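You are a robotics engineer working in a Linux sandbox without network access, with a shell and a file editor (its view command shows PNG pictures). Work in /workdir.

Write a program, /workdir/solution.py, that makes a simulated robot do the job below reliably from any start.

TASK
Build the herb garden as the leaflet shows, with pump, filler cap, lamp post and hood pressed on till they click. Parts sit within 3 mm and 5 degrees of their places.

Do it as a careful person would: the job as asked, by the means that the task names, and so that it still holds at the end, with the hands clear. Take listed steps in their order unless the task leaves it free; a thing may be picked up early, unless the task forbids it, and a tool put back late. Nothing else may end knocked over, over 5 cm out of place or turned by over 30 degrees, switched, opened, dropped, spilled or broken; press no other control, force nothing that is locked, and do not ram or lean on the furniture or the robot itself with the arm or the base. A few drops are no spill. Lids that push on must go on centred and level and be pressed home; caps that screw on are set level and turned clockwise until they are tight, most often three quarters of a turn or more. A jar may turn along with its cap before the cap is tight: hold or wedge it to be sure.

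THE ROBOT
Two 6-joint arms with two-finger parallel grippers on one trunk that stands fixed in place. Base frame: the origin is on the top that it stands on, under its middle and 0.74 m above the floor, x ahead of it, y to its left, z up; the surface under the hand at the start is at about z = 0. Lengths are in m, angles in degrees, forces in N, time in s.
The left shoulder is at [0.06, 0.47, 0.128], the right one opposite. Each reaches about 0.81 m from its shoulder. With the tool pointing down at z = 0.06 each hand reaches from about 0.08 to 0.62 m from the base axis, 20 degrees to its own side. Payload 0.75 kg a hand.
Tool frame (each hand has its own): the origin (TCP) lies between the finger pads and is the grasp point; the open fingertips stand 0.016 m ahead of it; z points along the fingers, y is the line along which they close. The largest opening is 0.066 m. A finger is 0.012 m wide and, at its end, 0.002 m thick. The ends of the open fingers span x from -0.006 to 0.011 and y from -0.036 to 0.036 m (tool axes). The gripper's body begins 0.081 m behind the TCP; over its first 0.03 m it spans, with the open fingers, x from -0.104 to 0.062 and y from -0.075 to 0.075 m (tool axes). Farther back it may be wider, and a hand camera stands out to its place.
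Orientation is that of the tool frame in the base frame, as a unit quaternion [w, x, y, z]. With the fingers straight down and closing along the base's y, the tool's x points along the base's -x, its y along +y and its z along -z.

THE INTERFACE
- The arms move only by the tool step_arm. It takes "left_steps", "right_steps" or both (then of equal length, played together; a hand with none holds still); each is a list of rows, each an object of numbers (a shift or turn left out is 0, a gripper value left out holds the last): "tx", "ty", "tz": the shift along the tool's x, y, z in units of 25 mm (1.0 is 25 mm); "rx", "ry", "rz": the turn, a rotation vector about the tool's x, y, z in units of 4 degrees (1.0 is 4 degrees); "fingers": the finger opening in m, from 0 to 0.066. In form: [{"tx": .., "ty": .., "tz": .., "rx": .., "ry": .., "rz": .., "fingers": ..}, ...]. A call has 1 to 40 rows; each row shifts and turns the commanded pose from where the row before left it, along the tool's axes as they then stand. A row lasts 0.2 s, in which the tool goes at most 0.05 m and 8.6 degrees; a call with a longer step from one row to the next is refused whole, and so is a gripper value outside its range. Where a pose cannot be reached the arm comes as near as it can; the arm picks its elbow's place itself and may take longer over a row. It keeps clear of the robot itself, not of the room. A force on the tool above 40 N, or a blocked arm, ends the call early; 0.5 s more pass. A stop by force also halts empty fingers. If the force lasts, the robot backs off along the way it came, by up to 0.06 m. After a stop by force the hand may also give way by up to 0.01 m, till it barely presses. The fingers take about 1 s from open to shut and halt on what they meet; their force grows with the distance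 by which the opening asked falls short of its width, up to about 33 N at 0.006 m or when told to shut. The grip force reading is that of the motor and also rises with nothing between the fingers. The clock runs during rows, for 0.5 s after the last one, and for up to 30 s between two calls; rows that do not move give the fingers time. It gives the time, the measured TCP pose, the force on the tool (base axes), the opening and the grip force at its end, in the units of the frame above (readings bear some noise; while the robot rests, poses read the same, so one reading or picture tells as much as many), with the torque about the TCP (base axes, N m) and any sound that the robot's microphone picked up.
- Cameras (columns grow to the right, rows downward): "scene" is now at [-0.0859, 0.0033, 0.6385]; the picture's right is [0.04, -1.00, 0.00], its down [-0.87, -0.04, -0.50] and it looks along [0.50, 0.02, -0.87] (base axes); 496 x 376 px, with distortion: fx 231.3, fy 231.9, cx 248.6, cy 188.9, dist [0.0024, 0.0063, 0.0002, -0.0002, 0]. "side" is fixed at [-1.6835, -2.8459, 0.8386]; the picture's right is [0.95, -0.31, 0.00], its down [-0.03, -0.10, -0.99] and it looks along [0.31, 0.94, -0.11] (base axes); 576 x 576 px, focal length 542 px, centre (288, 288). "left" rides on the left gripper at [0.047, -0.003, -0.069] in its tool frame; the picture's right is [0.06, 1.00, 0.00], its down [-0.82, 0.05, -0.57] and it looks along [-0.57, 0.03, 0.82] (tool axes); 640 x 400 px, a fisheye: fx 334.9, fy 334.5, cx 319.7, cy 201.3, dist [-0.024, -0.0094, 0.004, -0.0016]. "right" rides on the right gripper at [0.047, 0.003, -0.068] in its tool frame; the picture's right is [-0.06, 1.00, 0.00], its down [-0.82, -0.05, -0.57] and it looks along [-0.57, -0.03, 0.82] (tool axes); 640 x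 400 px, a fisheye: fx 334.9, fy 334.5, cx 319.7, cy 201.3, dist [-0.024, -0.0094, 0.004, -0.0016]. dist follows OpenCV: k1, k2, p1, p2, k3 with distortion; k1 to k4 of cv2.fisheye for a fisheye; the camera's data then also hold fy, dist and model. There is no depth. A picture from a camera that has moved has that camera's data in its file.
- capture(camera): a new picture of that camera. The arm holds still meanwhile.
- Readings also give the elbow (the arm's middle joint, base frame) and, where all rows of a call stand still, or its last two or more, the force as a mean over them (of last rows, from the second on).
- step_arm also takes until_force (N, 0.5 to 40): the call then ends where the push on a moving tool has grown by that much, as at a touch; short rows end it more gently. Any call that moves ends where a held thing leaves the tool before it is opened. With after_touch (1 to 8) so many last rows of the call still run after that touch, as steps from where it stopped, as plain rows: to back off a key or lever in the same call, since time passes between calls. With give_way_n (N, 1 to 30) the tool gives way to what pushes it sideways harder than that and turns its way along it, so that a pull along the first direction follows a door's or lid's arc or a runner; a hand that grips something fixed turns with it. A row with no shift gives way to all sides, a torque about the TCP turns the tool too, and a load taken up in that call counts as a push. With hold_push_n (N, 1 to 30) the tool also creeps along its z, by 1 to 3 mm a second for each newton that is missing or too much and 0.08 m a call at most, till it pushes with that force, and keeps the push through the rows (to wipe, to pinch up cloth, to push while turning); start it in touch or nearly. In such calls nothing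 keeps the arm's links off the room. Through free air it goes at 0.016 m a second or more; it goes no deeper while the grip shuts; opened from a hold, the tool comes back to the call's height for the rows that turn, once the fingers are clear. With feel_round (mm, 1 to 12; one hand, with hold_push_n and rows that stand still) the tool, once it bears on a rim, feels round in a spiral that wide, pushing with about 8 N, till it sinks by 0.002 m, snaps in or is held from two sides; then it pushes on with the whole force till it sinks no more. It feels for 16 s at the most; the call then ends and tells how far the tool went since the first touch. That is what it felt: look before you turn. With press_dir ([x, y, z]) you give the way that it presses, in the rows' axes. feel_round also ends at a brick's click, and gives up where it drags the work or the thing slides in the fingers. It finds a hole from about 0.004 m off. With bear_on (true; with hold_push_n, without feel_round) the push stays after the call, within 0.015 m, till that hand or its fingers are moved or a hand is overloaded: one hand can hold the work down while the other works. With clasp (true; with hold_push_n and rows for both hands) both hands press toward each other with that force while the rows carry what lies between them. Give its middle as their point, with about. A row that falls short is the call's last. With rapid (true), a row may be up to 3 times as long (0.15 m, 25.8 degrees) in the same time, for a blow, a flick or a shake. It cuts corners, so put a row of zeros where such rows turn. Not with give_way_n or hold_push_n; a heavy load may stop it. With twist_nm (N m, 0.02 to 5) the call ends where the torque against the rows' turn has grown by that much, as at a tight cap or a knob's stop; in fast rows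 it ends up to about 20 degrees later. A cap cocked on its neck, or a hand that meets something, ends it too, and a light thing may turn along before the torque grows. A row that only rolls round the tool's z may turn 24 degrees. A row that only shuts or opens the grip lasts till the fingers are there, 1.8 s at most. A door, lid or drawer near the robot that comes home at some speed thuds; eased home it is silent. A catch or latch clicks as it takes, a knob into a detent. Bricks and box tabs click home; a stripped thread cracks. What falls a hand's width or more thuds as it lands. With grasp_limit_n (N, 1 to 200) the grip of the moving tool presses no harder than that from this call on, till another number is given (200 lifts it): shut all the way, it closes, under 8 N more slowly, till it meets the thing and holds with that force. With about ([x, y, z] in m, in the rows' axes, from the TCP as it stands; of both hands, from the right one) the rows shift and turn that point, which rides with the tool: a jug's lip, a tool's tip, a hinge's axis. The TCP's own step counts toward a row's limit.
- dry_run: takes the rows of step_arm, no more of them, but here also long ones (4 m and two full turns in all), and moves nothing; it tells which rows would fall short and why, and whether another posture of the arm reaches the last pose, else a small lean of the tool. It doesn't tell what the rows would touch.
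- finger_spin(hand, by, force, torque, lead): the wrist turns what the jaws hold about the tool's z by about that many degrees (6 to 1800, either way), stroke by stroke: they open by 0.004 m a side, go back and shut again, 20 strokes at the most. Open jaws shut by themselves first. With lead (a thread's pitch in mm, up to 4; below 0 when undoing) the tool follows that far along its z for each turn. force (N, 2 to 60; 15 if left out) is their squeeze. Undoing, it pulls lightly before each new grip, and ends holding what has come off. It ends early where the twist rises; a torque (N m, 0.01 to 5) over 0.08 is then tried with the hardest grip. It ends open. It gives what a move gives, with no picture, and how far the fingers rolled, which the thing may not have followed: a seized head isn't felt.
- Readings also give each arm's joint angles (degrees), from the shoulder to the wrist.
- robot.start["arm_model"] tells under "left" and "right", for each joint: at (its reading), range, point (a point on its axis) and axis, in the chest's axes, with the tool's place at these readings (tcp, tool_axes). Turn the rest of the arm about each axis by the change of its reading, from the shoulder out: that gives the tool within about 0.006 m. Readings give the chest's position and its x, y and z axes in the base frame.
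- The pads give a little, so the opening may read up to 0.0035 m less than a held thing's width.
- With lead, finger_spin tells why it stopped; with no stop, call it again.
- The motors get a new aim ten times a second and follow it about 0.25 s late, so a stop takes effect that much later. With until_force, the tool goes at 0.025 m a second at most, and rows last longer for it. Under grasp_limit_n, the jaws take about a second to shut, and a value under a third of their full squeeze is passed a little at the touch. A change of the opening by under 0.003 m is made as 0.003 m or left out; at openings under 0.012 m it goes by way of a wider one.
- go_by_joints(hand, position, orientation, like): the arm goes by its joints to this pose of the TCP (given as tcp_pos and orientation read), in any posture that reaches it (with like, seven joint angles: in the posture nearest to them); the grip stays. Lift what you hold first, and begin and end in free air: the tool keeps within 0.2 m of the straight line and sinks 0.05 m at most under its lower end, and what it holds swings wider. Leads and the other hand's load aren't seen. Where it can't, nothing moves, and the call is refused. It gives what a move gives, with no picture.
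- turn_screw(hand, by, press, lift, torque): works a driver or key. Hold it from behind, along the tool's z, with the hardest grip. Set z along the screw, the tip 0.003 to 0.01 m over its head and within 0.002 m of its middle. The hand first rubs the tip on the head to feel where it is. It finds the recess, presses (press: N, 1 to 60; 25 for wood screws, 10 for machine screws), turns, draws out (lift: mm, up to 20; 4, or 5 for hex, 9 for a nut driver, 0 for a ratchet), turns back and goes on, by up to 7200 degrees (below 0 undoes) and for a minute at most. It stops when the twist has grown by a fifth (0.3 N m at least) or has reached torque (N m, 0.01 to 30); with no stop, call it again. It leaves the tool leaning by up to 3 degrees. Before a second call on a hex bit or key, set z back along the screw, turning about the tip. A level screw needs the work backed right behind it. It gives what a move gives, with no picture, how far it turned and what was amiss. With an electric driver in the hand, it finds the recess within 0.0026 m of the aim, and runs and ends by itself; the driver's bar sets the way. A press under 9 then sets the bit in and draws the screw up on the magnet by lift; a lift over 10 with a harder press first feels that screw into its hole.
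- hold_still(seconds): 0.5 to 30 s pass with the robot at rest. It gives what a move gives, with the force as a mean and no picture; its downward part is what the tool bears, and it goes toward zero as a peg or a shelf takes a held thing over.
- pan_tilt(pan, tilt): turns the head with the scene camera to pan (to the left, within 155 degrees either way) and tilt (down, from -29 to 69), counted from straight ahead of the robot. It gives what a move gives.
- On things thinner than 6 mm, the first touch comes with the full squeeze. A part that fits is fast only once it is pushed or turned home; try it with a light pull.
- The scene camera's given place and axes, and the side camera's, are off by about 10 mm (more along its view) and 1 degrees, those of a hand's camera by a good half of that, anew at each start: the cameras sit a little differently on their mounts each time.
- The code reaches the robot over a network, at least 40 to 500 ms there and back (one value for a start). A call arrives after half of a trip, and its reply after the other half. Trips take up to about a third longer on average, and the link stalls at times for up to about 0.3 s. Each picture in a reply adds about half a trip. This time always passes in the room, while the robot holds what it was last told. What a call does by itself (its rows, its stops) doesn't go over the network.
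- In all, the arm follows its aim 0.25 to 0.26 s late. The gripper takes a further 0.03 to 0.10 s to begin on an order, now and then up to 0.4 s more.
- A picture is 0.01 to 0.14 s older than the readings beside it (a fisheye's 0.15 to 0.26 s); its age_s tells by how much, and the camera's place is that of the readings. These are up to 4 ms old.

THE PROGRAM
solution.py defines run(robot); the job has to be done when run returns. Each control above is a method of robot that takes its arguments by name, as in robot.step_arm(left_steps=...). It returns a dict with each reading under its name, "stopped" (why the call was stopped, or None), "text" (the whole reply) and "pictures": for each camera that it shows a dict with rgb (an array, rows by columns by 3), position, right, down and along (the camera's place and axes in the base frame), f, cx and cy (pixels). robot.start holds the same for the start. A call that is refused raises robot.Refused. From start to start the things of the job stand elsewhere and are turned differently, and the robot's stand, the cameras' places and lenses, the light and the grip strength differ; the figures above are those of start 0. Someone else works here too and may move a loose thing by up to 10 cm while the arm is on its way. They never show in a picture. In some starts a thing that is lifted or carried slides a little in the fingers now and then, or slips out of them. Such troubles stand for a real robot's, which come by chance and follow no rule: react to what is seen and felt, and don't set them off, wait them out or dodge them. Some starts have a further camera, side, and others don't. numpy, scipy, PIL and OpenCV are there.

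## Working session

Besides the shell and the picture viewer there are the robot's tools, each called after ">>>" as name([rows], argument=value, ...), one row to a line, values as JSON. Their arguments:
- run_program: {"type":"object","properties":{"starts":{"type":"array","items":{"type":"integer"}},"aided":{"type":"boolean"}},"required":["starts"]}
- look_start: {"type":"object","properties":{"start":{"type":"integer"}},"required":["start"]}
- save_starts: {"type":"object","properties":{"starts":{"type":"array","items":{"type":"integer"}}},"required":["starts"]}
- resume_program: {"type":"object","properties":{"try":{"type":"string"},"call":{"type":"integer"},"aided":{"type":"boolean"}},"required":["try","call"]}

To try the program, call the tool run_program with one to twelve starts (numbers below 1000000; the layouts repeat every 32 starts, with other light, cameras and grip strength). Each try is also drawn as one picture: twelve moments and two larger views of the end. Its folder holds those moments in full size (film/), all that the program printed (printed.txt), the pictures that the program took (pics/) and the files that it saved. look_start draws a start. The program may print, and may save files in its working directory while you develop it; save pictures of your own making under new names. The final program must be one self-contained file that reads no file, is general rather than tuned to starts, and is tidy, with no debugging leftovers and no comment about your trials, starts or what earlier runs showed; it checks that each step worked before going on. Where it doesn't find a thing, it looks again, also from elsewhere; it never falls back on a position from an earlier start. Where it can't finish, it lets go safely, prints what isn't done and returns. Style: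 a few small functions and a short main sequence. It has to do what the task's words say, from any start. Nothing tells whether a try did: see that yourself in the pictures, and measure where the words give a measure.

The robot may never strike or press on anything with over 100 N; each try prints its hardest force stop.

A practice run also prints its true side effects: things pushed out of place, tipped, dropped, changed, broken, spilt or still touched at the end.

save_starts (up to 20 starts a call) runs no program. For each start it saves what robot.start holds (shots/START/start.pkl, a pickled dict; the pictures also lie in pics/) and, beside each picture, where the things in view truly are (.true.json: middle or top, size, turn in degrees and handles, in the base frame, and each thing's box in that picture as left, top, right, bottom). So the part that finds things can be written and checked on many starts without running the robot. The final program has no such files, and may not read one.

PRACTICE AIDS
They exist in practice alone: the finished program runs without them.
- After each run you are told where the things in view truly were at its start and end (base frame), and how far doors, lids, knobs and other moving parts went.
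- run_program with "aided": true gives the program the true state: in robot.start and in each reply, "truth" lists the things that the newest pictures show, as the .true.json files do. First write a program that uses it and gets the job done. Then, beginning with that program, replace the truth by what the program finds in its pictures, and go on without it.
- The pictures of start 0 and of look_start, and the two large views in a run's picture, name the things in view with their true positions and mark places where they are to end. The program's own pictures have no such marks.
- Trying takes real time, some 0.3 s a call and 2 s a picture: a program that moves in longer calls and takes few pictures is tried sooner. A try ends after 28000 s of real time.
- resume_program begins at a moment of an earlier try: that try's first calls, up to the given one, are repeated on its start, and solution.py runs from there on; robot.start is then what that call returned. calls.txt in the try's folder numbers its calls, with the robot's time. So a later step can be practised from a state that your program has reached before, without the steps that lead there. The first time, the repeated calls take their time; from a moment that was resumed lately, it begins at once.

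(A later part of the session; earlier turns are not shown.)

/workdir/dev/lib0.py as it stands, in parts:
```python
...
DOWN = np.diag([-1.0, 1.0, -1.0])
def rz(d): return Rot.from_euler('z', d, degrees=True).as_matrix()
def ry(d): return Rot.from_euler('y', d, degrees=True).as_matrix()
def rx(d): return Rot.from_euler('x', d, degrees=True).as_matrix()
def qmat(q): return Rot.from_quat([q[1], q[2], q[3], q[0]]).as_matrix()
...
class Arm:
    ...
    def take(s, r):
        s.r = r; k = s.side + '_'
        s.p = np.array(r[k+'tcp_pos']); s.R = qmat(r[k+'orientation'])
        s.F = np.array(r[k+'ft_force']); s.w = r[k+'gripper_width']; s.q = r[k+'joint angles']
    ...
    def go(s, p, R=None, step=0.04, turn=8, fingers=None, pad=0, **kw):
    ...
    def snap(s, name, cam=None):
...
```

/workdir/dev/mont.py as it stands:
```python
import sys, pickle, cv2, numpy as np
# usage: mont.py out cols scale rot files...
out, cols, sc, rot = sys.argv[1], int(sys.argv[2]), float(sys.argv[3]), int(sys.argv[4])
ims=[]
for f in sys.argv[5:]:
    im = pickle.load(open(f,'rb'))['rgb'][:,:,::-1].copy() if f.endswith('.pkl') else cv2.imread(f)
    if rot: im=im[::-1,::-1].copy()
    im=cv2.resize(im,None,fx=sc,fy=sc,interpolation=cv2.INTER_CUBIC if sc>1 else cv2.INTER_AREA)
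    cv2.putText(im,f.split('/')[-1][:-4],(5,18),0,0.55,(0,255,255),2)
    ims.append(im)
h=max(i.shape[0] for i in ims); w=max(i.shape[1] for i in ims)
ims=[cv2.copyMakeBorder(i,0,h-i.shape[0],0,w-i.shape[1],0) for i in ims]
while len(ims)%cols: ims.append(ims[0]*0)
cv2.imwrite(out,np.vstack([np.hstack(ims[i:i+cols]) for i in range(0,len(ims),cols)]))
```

View /workdir/tmp/a.png

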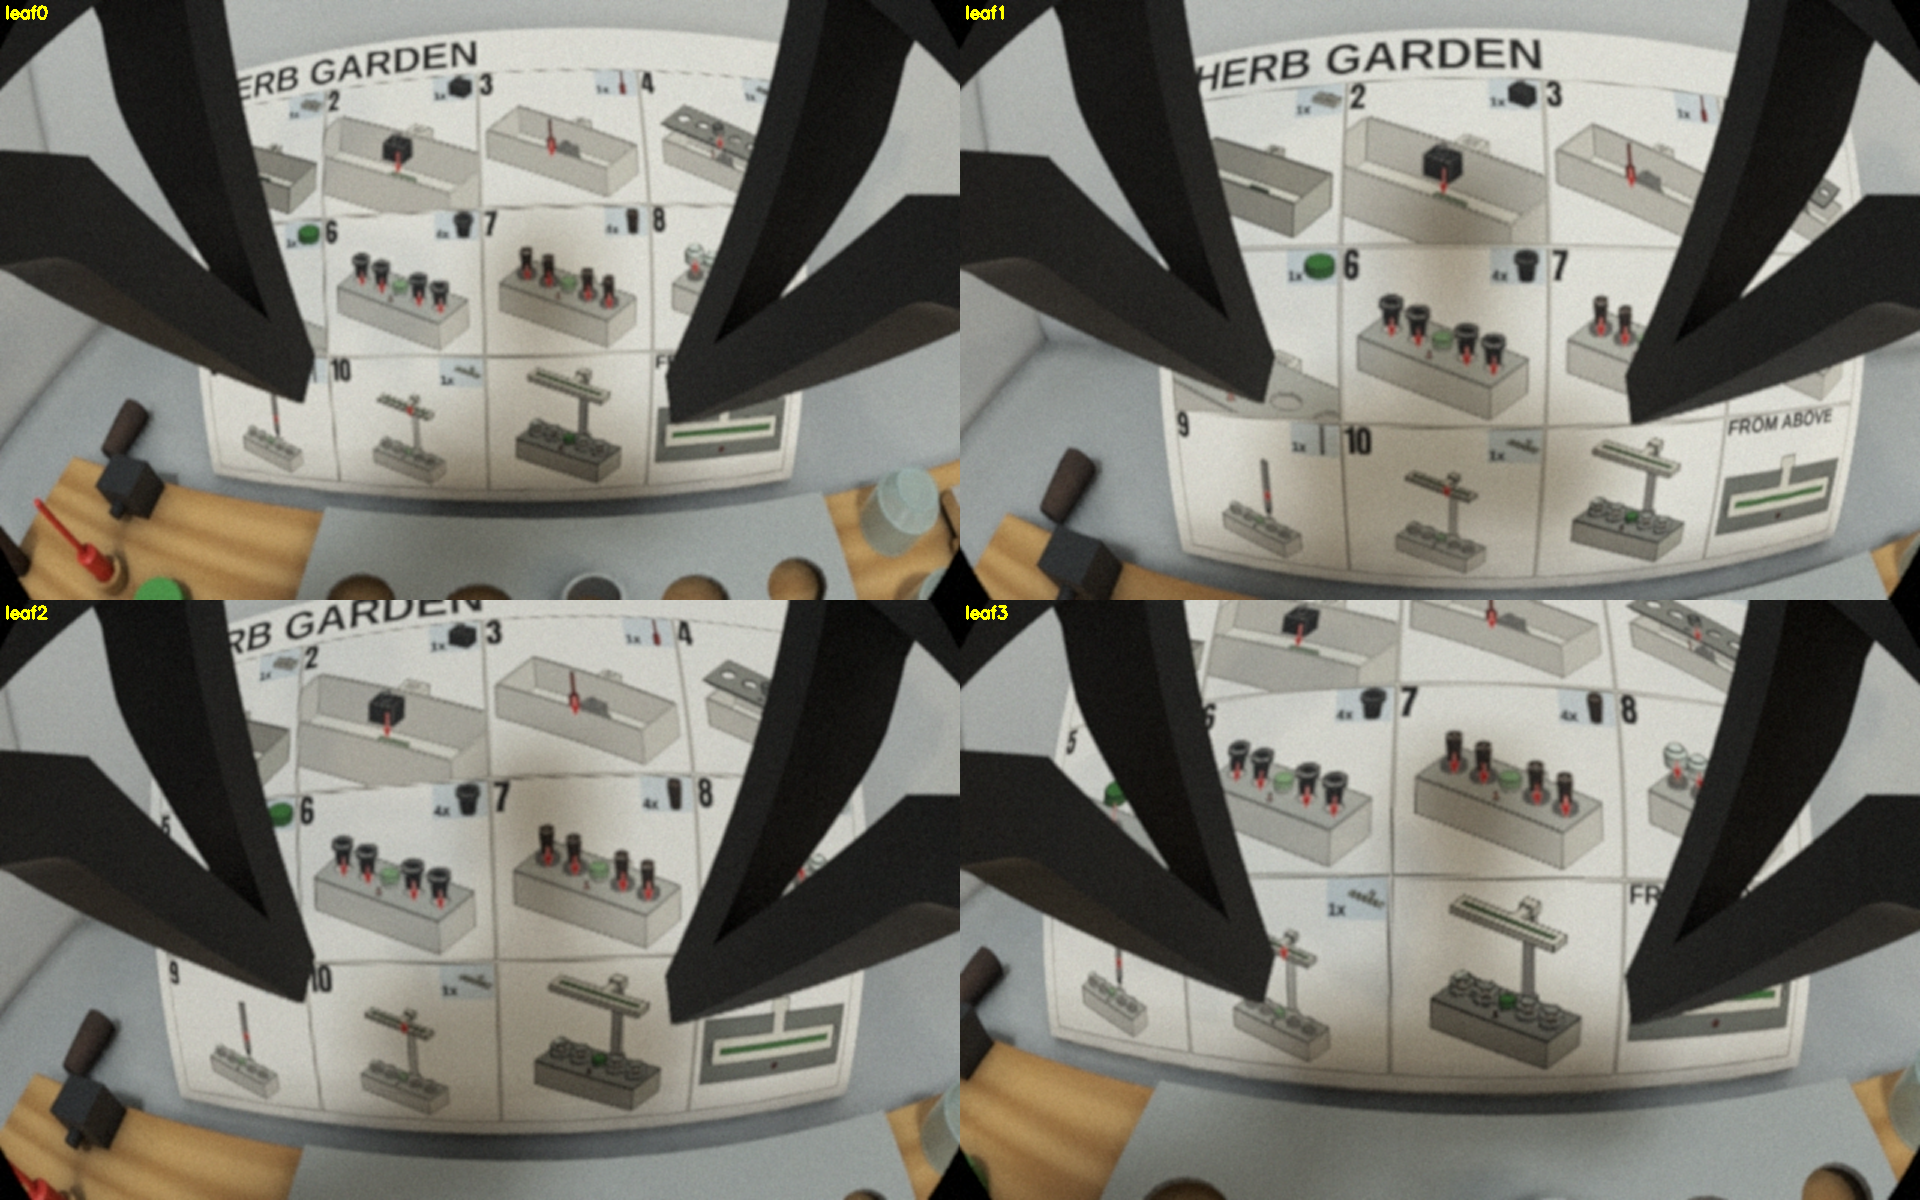

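View /workdir/tmp/b.png

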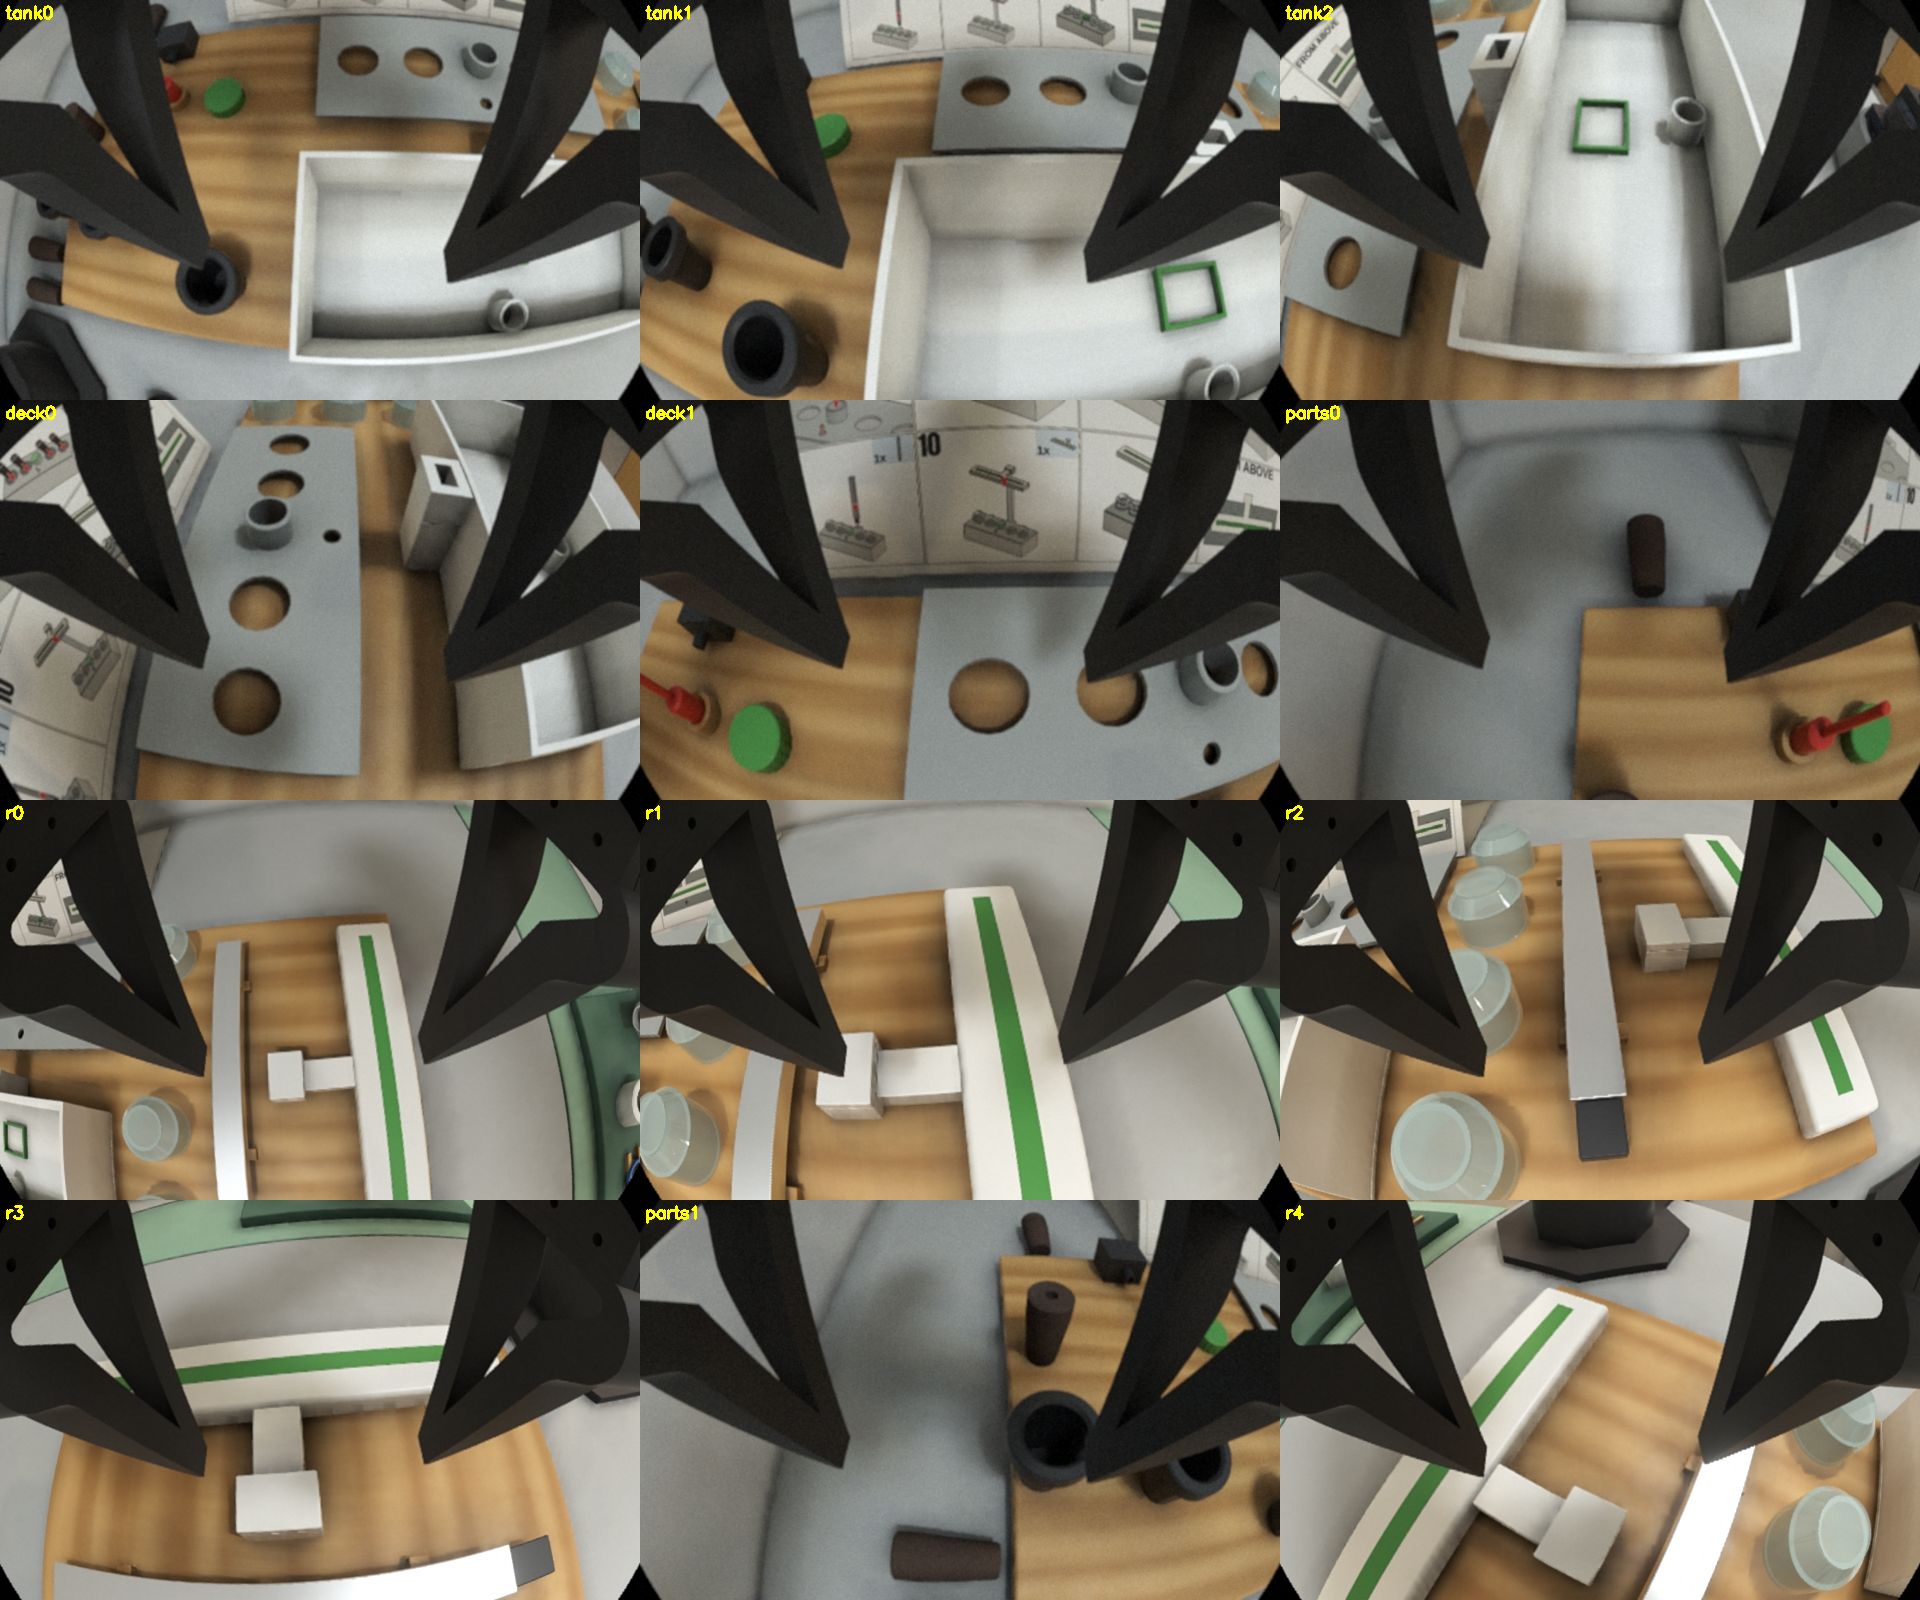

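```bash
cd /workdir
cat > dev/kin0.py <<'EOF'
SHOULDER = {'left': np.array([0.06, 0.47, 0.128]), 'right': np.array([0.06, -0.47, 0.128])}
SIGN = {'left': np.array([-1, 1, 1, -1, 1, -1.]), 'right': np.ones(6)}
FLANGE = np.array([[0, 0, 1.], [0, 1, 0], [-1, 0, 0]])
def fk(side, q):
    a = np.asarray(q) * SIGN[side]
    R = rz(a[0]) @ ry(a[1]); p = SHOULDER[side] + R @ [0.0595, 0, 0.3]
    R = R @ ry(a[2] - 90); p = p + R @ [0.3, 0, 0]
    R = R @ rx(a[3]) @ ry(a[4]) @ rx(a[5]) @ FLANGE
    return p + 0.2 * R[:, 2], R
def ik(side, p, R):
    w = p - 0.2 * R[:, 2] - SHOULDER[side]
    r = np.hypot(w[0], w[1]); d = np.hypot(r, w[2]); u = np.hypot(0.0595, 0.3)
    if d > 0.598 or d < 0.1: return None
    q1 = np.degrees(np.arctan2(w[1], w[0]))
    up = np.degrees(np.arctan2(w[2], r) + np.arccos((u*u + d*d - 0.09) / (2*u*d)))
    q2 = 90 - 11.22 - up
    q3 = 11.22 + 180 - np.degrees(np.arccos((u*u + 0.09 - d*d) / (0.6*u)))
    M = (rz(q1) @ ry(q2 + q3 - 90)).T @ R @ FLANGE.T
    q = np.array([q1, q2, q3, np.degrees(np.arctan2(M[1,0], -M[2,0])), np.degrees(np.arccos(np.clip(M[0,0],-1,1))), np.degrees(np.arctan2(M[0,1], M[0,2]))])
    if not (-100 < q[1] < 68 and q[2] < 175 and abs(q[3]) < 170 and q[4] < 123 and abs(q[5]) < 170): return None
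    return q * SIGN[side]
def q6(q): return np.array(q)[[0,1,3,4,5,6]]
EOF
cat dev/lib0.py dev/kin0.py > tmp/k.py; cat >> tmp/k.py <<'EOF'
import glob
for f in sorted(glob.glob('runs/003_start0/*.pkl')):
    d=pickle.load(open(f,'rb')); side='right' if f.split('/')[-1][0]=='r' else 'left'
    p,R=fk(side,q6(d['q'])); q=ik(side,d['p'],d['R'])
    C=np.array([d['right'],d['down'],d['along']]).T
    print(f[-10:],q6(d['q']),((p-d['p'])*1000).round(1),Rot.from_matrix(R.T@d['R']).as_rotvec(degrees=True).round(2), None if q is None else (q-q6(d['q'])).round(1), d['R'].T@(d['position']-d['p']))
for s in range(0,32,3):
    st=pickle.load(open(f'shots/{s}/start.pkl','rb'))
    for side in ('left','right'):
        d=st['pictures'][side]; R=qmat(st[side+'_orientation']); p=np.array(st[side+'_tcp_pos'])
        C=np.array([d['right'],d['down'],d['along']]).T
        print(s,side,R.T@(d['position']-p),(R.T@C)[:,2],(R.T@C)[:,0],d['f'],d['cx'],d['cy'],d['dist'], st['arm_model'][side]['point'][1], st['chest position'])
EOF
python3 tmp/k.py | cut -c1-220
```

```text
art0/a.pkl [44.7  4.2 80.7  0.  95.3 44.5] [-0.5 -0.2  0.1] [-0.09 -0.03 -0.09] [-0.   0.1 -0.1 -0.1  0.   0. ] [ 0.0462 -0.0034 -0.0682]
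/deck0.pkl [ 45.3  28.7  66.    2.2  87.6 -44.9] [ 0.1  0.4 -0. ] [ 0.06 -0.09 -0.06] [-0.   0.  -0.1  0.1  0.   0.1] [ 0.0458 -0.0006 -0.0681]
/deck1.pkl [42.8 34.2 60.7  2.1 87.7 42.3] [0.  0.5 0.1] [-0.01 -0.01 -0.02] [ 0.   0.1 -0.1 -0.   0.   0.1] [ 0.0462 -0.0036 -0.0685]
/leaf0.pkl [ 58.1  46.6  15.3 -19.2 106.   50.7] [ 0.3  0.2 -0.1] [-0.05  0.01  0.03] None [ 0.0463 -0.0037 -0.067 ]
/leaf1.pkl [ 48.7  28.8  56.3 -16.6  82.1  49. ] [ 0.1  0.3 -1. ] [ 0.1  -0.09 -0.04] [ 0.  -0.1 -0.1 -0.  -0.   0. ] [ 0.0468 -0.0032 -0.0671]
/leaf2.pkl [ 53.2  49.3  16.  -17.6 100.5  47.6] [-0.3 -0.5 -0.2] [-0.03 -0.08 -0.08] None [ 0.0476 -0.0038 -0.064 ]
/leaf3.pkl [ 54.4  40.1  52.7 -18.1  77.   56.7] [ 0.1  0.2 -0.3] [-0.05 -0.09 -0.09] [ 0.1  0.  -0.  -0.1  0.   0.2] [ 0.0463 -0.0033 -0.0685]
/leaf4.pkl [ 41.5  14.3  93.3 -17.   58.5  48.5] [-0.1  0.4 -0.1] [ 0.04 -0.14 -0.05] [ 0.1 -0.   0.  -0.1 -0.1  0.2] [ 0.0465 -0.002  -0.0678]
parts0.pkl [ 9.6  8.7 96.6  1.1 78.8  9.4] [ 0.2 -0.1 -0.4] [ 0.08  0.02 -0.06] [-0.  -0.1  0.   0.1  0.1 -0. ] [ 0.046  -0.0035 -0.0683]
parts1.pkl [  6.5 -24.2 132.    1.   75.6   6.3] [-0.3  0.  -0.5] [-0.   -0.05 -0.04] [ 0.  -0.  -0.1 -0.   0.1  0. ] [ 0.0472 -0.0033 -0.068 ]
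rt0/r0.pkl [20.5 -3.2 99.2  4.7 97.4 20.5] [-0.3 -0.1 -0.2] [0.06 0.06 0.07] [ 0.   0.1 -0.1 -0.   0.1  0.1] [ 0.0475  0.0034 -0.0671]
rt0/r1.pkl [ 19.   -6.9 123.7  -0.1  64.7  18.9] [-0.2 -0.2 -0.1] [ 0.   -0.01  0.03] [ 0.   0.  -0.1 -0.   0.   0.1] [ 0.0484  0.0019 -0.067 ]
rt0/r2.pkl [ 44.6 -10.7 128.   -0.3  63.7  44.8] [-0.  -0.3 -0.3] [ 0.02 -0.06  0.05] [ 0.1 -0.  -0.1 -0.1  0.   0.2] [ 0.0485  0.0032 -0.0682]
rt0/r3.pkl [ 27.3  -5.  121.1   0.   64.  117.1] [-0.4  0.1 -0.4] [-0.09 -0.12  0.04] [ 0.  -0.  -0.1 -0.2  0.1  0.2] [ 0.0466  0.0024 -0.0676]
rt0/r4.pkl [ 27.1  -4.9 120.5   0.1  65.2 175. ] [-0.5 -0.  -0.4] [0.06 0.02 0.01] None [ 0.0462  0.0025 -0.0682]
/tank0.pkl [ 52.8  15.2  76.8  18.2 101.5  54.4] [-0.1  0.1 -0. ] [-0.   -0.09 -0.05] [ 0.  -0.  -0.  -0.1 -0.   0.1] [ 0.0472 -0.0044 -0.0686]
/tank1.pkl [58.7 13.5 91.7  3.2 78.1 58.1] [-0.1  0.  -0.4] [ 0.03 -0.02  0.04] [-0. -0. -0. -0.  0. -0.] [ 0.047  -0.0039 -0.0673]
/tank2.pkl [ 59.1  13.1  91.3   2.5  79.2 -31.2] [-0.2  0.  -0.2] [ 0.11 -0.05 -0.16] [-0.1  0.  -0.1  0.1  0.1  0.1] [ 0.0463 -0.0016 -0.0683]
0 left [ 0.0458 -0.0036 -0.0682] [-0.5738  0.0335  0.8183] [0.0608 0.9982 0.0017] 334.9 319.7 201.3 [-0.024  -0.0094  0.004  -0.0016] [0.06, 0.47, 0.0] [-0.0, 0.0001, 0.128]
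0 right [ 0.0478  0.0023 -0.0682] [-0.5728 -0.0345  0.8189] [-0.0604  0.9982 -0.0001] 334.9 319.7 201.3 [-0.024  -0.0094  0.004  -0.0016] [0.06, -0.47, 0.0] [-0.0, 0.0001, 0.128]
3 left [ 0.0457 -0.0022 -0.0681] [-0.5729  0.0365  0.8188] [ 0.0625  0.998  -0.0008] 334.9 319.7 201.3 [-0.024  -0.0094  0.004  -0.0016] [0.06, 0.47, 0.0] [0.0002, -0.0001, 0.128]
3 right [ 0.0469  0.0018 -0.0681] [-0.5748 -0.0338  0.8176] [-0.0585  0.9983  0.0002] 334.9 319.7 201.3 [-0.024  -0.0094  0.004  -0.0016] [0.06, -0.47, 0.0] [0.0002, -0.0001, 0.128]
6 left [ 0.0481 -0.0022 -0.068 ] [-0.5733  0.0333  0.8187] [0.0591 0.9983 0.0008] 334.9 319.7 201.3 [-0.024  -0.0094  0.004  -0.0016] [0.06, 0.47, 0.0] [-0.0001, -0.0001, 0.1281]
6 right [ 0.0464  0.0033 -0.0683] [-0.5745 -0.0352  0.8178] [-0.0603  0.9982  0.0006] 334.9 319.7 201.3 [-0.024  -0.0094  0.004  -0.0016] [0.06, -0.47, 0.0] [-0.0001, -0.0001, 0.1281]
9 left [ 0.0459 -0.0031 -0.068 ] [-0.575   0.0357  0.8174] [ 0.0594  0.9982 -0.0018] 334.9 319.7 201.3 [-0.024  -0.0094  0.004  -0.0016] [0.06, 0.47, 0.0] [0.0001, -0.0001, 0.128]
9 right [ 0.0472  0.0019 -0.0683] [-0.5728 -0.0344  0.819 ] [-0.0601  0.9981 -0.0001] 334.9 319.7 201.3 [-0.024  -0.0094  0.004  -0.0016] [0.06, -0.47, 0.0] [0.0001, -0.0001, 0.128]
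12 left [ 0.048  -0.0022 -0.0681] [-0.5735  0.0336  0.8185] [ 0.0586  0.9983 -0.0001] 334.9 319.7 201.3 [-0.024  -0.0094  0.004  -0.0016] [0.06, 0.47, 0.0] [0.0003, 0.0001, 0.128]
12 right [ 0.0461  0.0029 -0.0682] [-0.5725 -0.035   0.8191] [-0.0619  0.9981 -0.0006] 334.9 319.7 201.3 [-0.024  -0.0094  0.004  -0.0016] [0.06, -0.47, 0.0] [0.0003, 0.0001, 0.128]
15 left [ 0.0482 -0.0026 -0.0683] [-0.5743  0.033   0.8179] [0.0596 0.9982 0.0015] 334.9 319.7 201.3 [-0.024  -0.0094  0.004  -0.0016] [0.06, 0.47, 0.0] [-0.0001, -0.0, 0.128]
15 right [ 0.0467  0.0037 -0.0682] [-0.5737 -0.034   0.8184] [-0.0595  0.9983 -0.    ] 334.9 319.7 201.3 [-0.024  -0.0094  0.004  -0.0016] [0.06, -0.47, 0.0] [-0.0001, -0.0, 0.128]
18 left [ 0.0465 -0.0043 -0.0684] [-0.5748  0.0369  0.8175] [ 0.0597  0.9981 -0.0031] 334.9 319.7 201.3 [-0.024  -0.0094  0.004  -0.0016] [0.06, 0.47, 0.0] [-0.0002, -0.0, 0.128]
18 right [ 0.0482  0.0031 -0.0679] [-0.5735 -0.0344  0.8184] [-0.0605  0.9982 -0.0005] 334.9 319.7 201.3 [-0.024  -0.0094  0.004  -0.0016] [0.06, -0.47, 0.0] [-0.0002, -0.0, 0.128]
21 left [ 0.0478 -0.0041 -0.0684] [-0.5735  0.0338  0.8185] [0.0602 0.9982 0.0009] 334.9 319.7 201.3 [-0.024  -0.0094  0.004  -0.0016] [0.06, 0.47, 0.0] [0.0001, 0.0, 0.128]
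21 right [ 0.0475  0.0038 -0.068 ] [-0.5734 -0.0347  0.8185] [-0.0593  0.9983  0.0009] 334.9 319.7 201.3 [-0.024  -0.0094  0.004  -0.0016] [0.06, -0.47, 0.0] [0.0001, 0.0, 0.128]
24 left [ 0.0482 -0.0025 -0.0683] [-0.5763  0.0337  0.8166] [0.0613 0.9981 0.0022] 334.9 319.7 201.3 [-0.024  -0.0094  0.004  -0.0016] [0.06, 0.47, 0.0] [0.0001, 0.0, 0.1279]
24 right [ 0.0466  0.0037 -0.0681] [-0.5745 -0.0357  0.8177] [-0.0584  0.9983  0.0025] 334.9 319.7 201.3 [-0.024  -0.0094  0.004  -0.0016] [0.06, -0.47, 0.0] [0.0001, 0.0, 0.1279]
27 left [ 0.0481 -0.004  -0.0679] [-0.5729  0.0347  0.8189] [ 0.0599  0.9982 -0.0004] 334.9 319.7 201.3 [-0.024  -0.0094  0.004  -0.0016] [0.06, 0.47, 0.0] [-0.0002, -0.0, 0.1281]
27 right [ 0.0462  0.0038 -0.0661] [-0.5736 -0.0353  0.8183] [-0.0608  0.9982  0.0004] 334.9 319.7 201.3 [-0.024  -0.0094  0.004  -0.0016] [0.06, -0.47, 0.0] [-0.0002, -0.0, 0.1281]
30 left [ 0.0472 -0.0042 -0.0682] [-0.5741  0.033   0.8181] [0.0583 0.9982 0.0007] 334.9 319.7 201.3 [-0.024  -0.0094  0.004  -0.0016] [0.06, 0.47, 0.0] [0.0002, 0.0, 0.1282]
30 right [ 0.0474  0.0036 -0.0681] [-0.573  -0.0356  0.8188] [-0.0594  0.9983  0.002 ] 334.9 319.7 201.3 [-0.024  -0.0094  0.004  -0.0016] [0.06, -0.47, 0.0] [0.0002, 0.0, 0.1282]
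```

```bash
cd /workdir; cat > dev/lib1.py <<'EOF'
def rows_through(p0, R0, poses):
    out=[]
    for p,R in poses:
        t=R0.T@(p-p0)/0.025; rv=Rot.from_matrix(R0.T@R).as_rotvec(degrees=True)/4
        out.append(dict(zip(('tx','ty','tz','rx','ry','rz'),map(float,[*t,*rv])))); p0,R0=p,R
    return out
def jgo(a, p, R, quiet=True, pad=1):
    p=np.array(p,float); q0=ik(a.side,a.cp,a.cR); q1=ik(a.side,p,R)
    if q1 is None: print('unreachable',p); return False
    n=2
    while True:
        poses=[fk(a.side,q0+(q1-q0)*k/n) for k in range(1,n)]+[(p,R)]
        rows=rows_through(a.cp,a.cR,poses)
        if all(np.linalg.norm([r['tx'],r['ty'],r['tz']])<1.6 and np.linalg.norm([r['rx'],r['ry'],r['rz']])<2 for r in rows): break
        n+=1
    rows+=[{'tx':0.0}]*pad
    for i in range(0,len(rows),40):
        r=a.robot.step_arm(**{a.side+'_steps':rows[i:i+40]}); a.take(r)
    a.cp,a.cR=p,R
    print(a.side,'cmd',p,'err',((a.p-a.cp)*1000).round(1),Rot.from_matrix(a.R@a.cR.T).as_rotvec(degrees=True).round(1),r['stopped'])
    return True
def tool(yaw,pitch,roll=0): return rz(yaw)@ry(-pitch)@rz(roll)@DOWN
EOF
cat > dev/e2.py <<'EOF'
def run(robot):
    L, Rr = Arm(robot,'left'), Arm(robot,'right')
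    rng=np.random.default_rng(1)
    jgo(Rr,[0.25,-0.45,0.28],DOWN); jgo(L,[0.25,0.45,0.28],DOWN)
    r=robot.capture(camera='scene'); d=dict(r['pictures']['scene']); d['truth']=r.get('truth'); pickle.dump(d,open('scene.pkl','wb'))
    for a,sg in ((Rr,-1),(L,1)):
        k=0
        views=[([0.28,0.25,0.2],-45,15,-30),([0.28,0.15,0.2],-55,0,-30),([0.28,0.05,0.17],-60,0,-30),([0.28,0.0,0.14],-60,10,-30),([0.28,0.0,0.14],-60,10,60),([0.22,0.0,0.18],-70,10,70),
               ([0.16,0.02,0.2],-75,0,75),([0.2,0.1,0.26],-70,-10,40),([0.33,0.02,0.15],-60,15,-110),([0.36,0.0,0.15],-60,30,-120),([0.42,0.05,0.14],-50,20,-40),([0.43,0.02,0.11],-50,25,-100),([0.42,0.1,0.15],-45,10,45),
               ([0.45,0.25,0.2],-30,0,-80),([0.45,0.35,0.15],-20,-10,-90),([0.35,0.35,0.25],-20,-20,-60),([0.2,0.3,0.15],-50,-10,30),([0.14,0.25,0.15],-70,-10,70),([0.3,0.3,0.14],-35,-20,-40),([0.35,0.38,0.15],-20,0,140)]
        for p,yaw,pitch,roll in views:
            if jgo(a,[p[0],sg*p[1],p[2]],tool(sg*yaw,pitch,sg*roll)): a.snap('%s%02d'%(a.side[0],k))
            k+=1
        jgo(a,[0.25,sg*0.45,0.28],DOWN)
    # friction
    jgo(L,[0.28,0.05,0.17],tool(-60,0,60))
    for ax in range(3):
        for st in [1]*6+[-1]*8+[1]*2:
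            p=L.cp.copy(); p[ax]+=st*0.002; L.go(p)
    for amp in (0.008,0.005,0.012):
      for off in ([0.03,0,0],[0,0.03,0],[0,0,0.05],[0,0,-0.02]):
        p=L.cp.copy(); L.go(p+off); L.go(p)
        poses=[(p+amp*(1-k/8)*(-1)**k*np.array([0.6,0.3,1]),L.cR) for k in range(9)]
        r=robot.step_arm(left_steps=rows_through(L.cp,L.cR,poses)); L.take(r); print('dither',amp,((L.p-L.cp)*1000).round(1),Rot.from_matrix(L.R@L.cR.T).as_rotvec(degrees=True).round(1))
    for k in range(4):
        r=robot.hold_still(seconds=2); L.take(r); print('hold',((L.p-L.cp)*1000).round(1))
    for w in (0.05,0.04,0.03,0.02,0.01,0.0):
        r=robot.step_arm(left_steps=[{'fingers':w}],right_steps=[{'fingers':w}]); L.take(r); Rr.take(r); print(w,L.w,Rr.w,r['left_gripper_force'])
        L.snap('fl%02d'%(w*1000)); Rr.snap('fr%02d'%(w*1000))
EOF
cat dev/lib0.py dev/kin0.py dev/lib1.py dev/e2.py > solution.py
```

```text
(no output)
```

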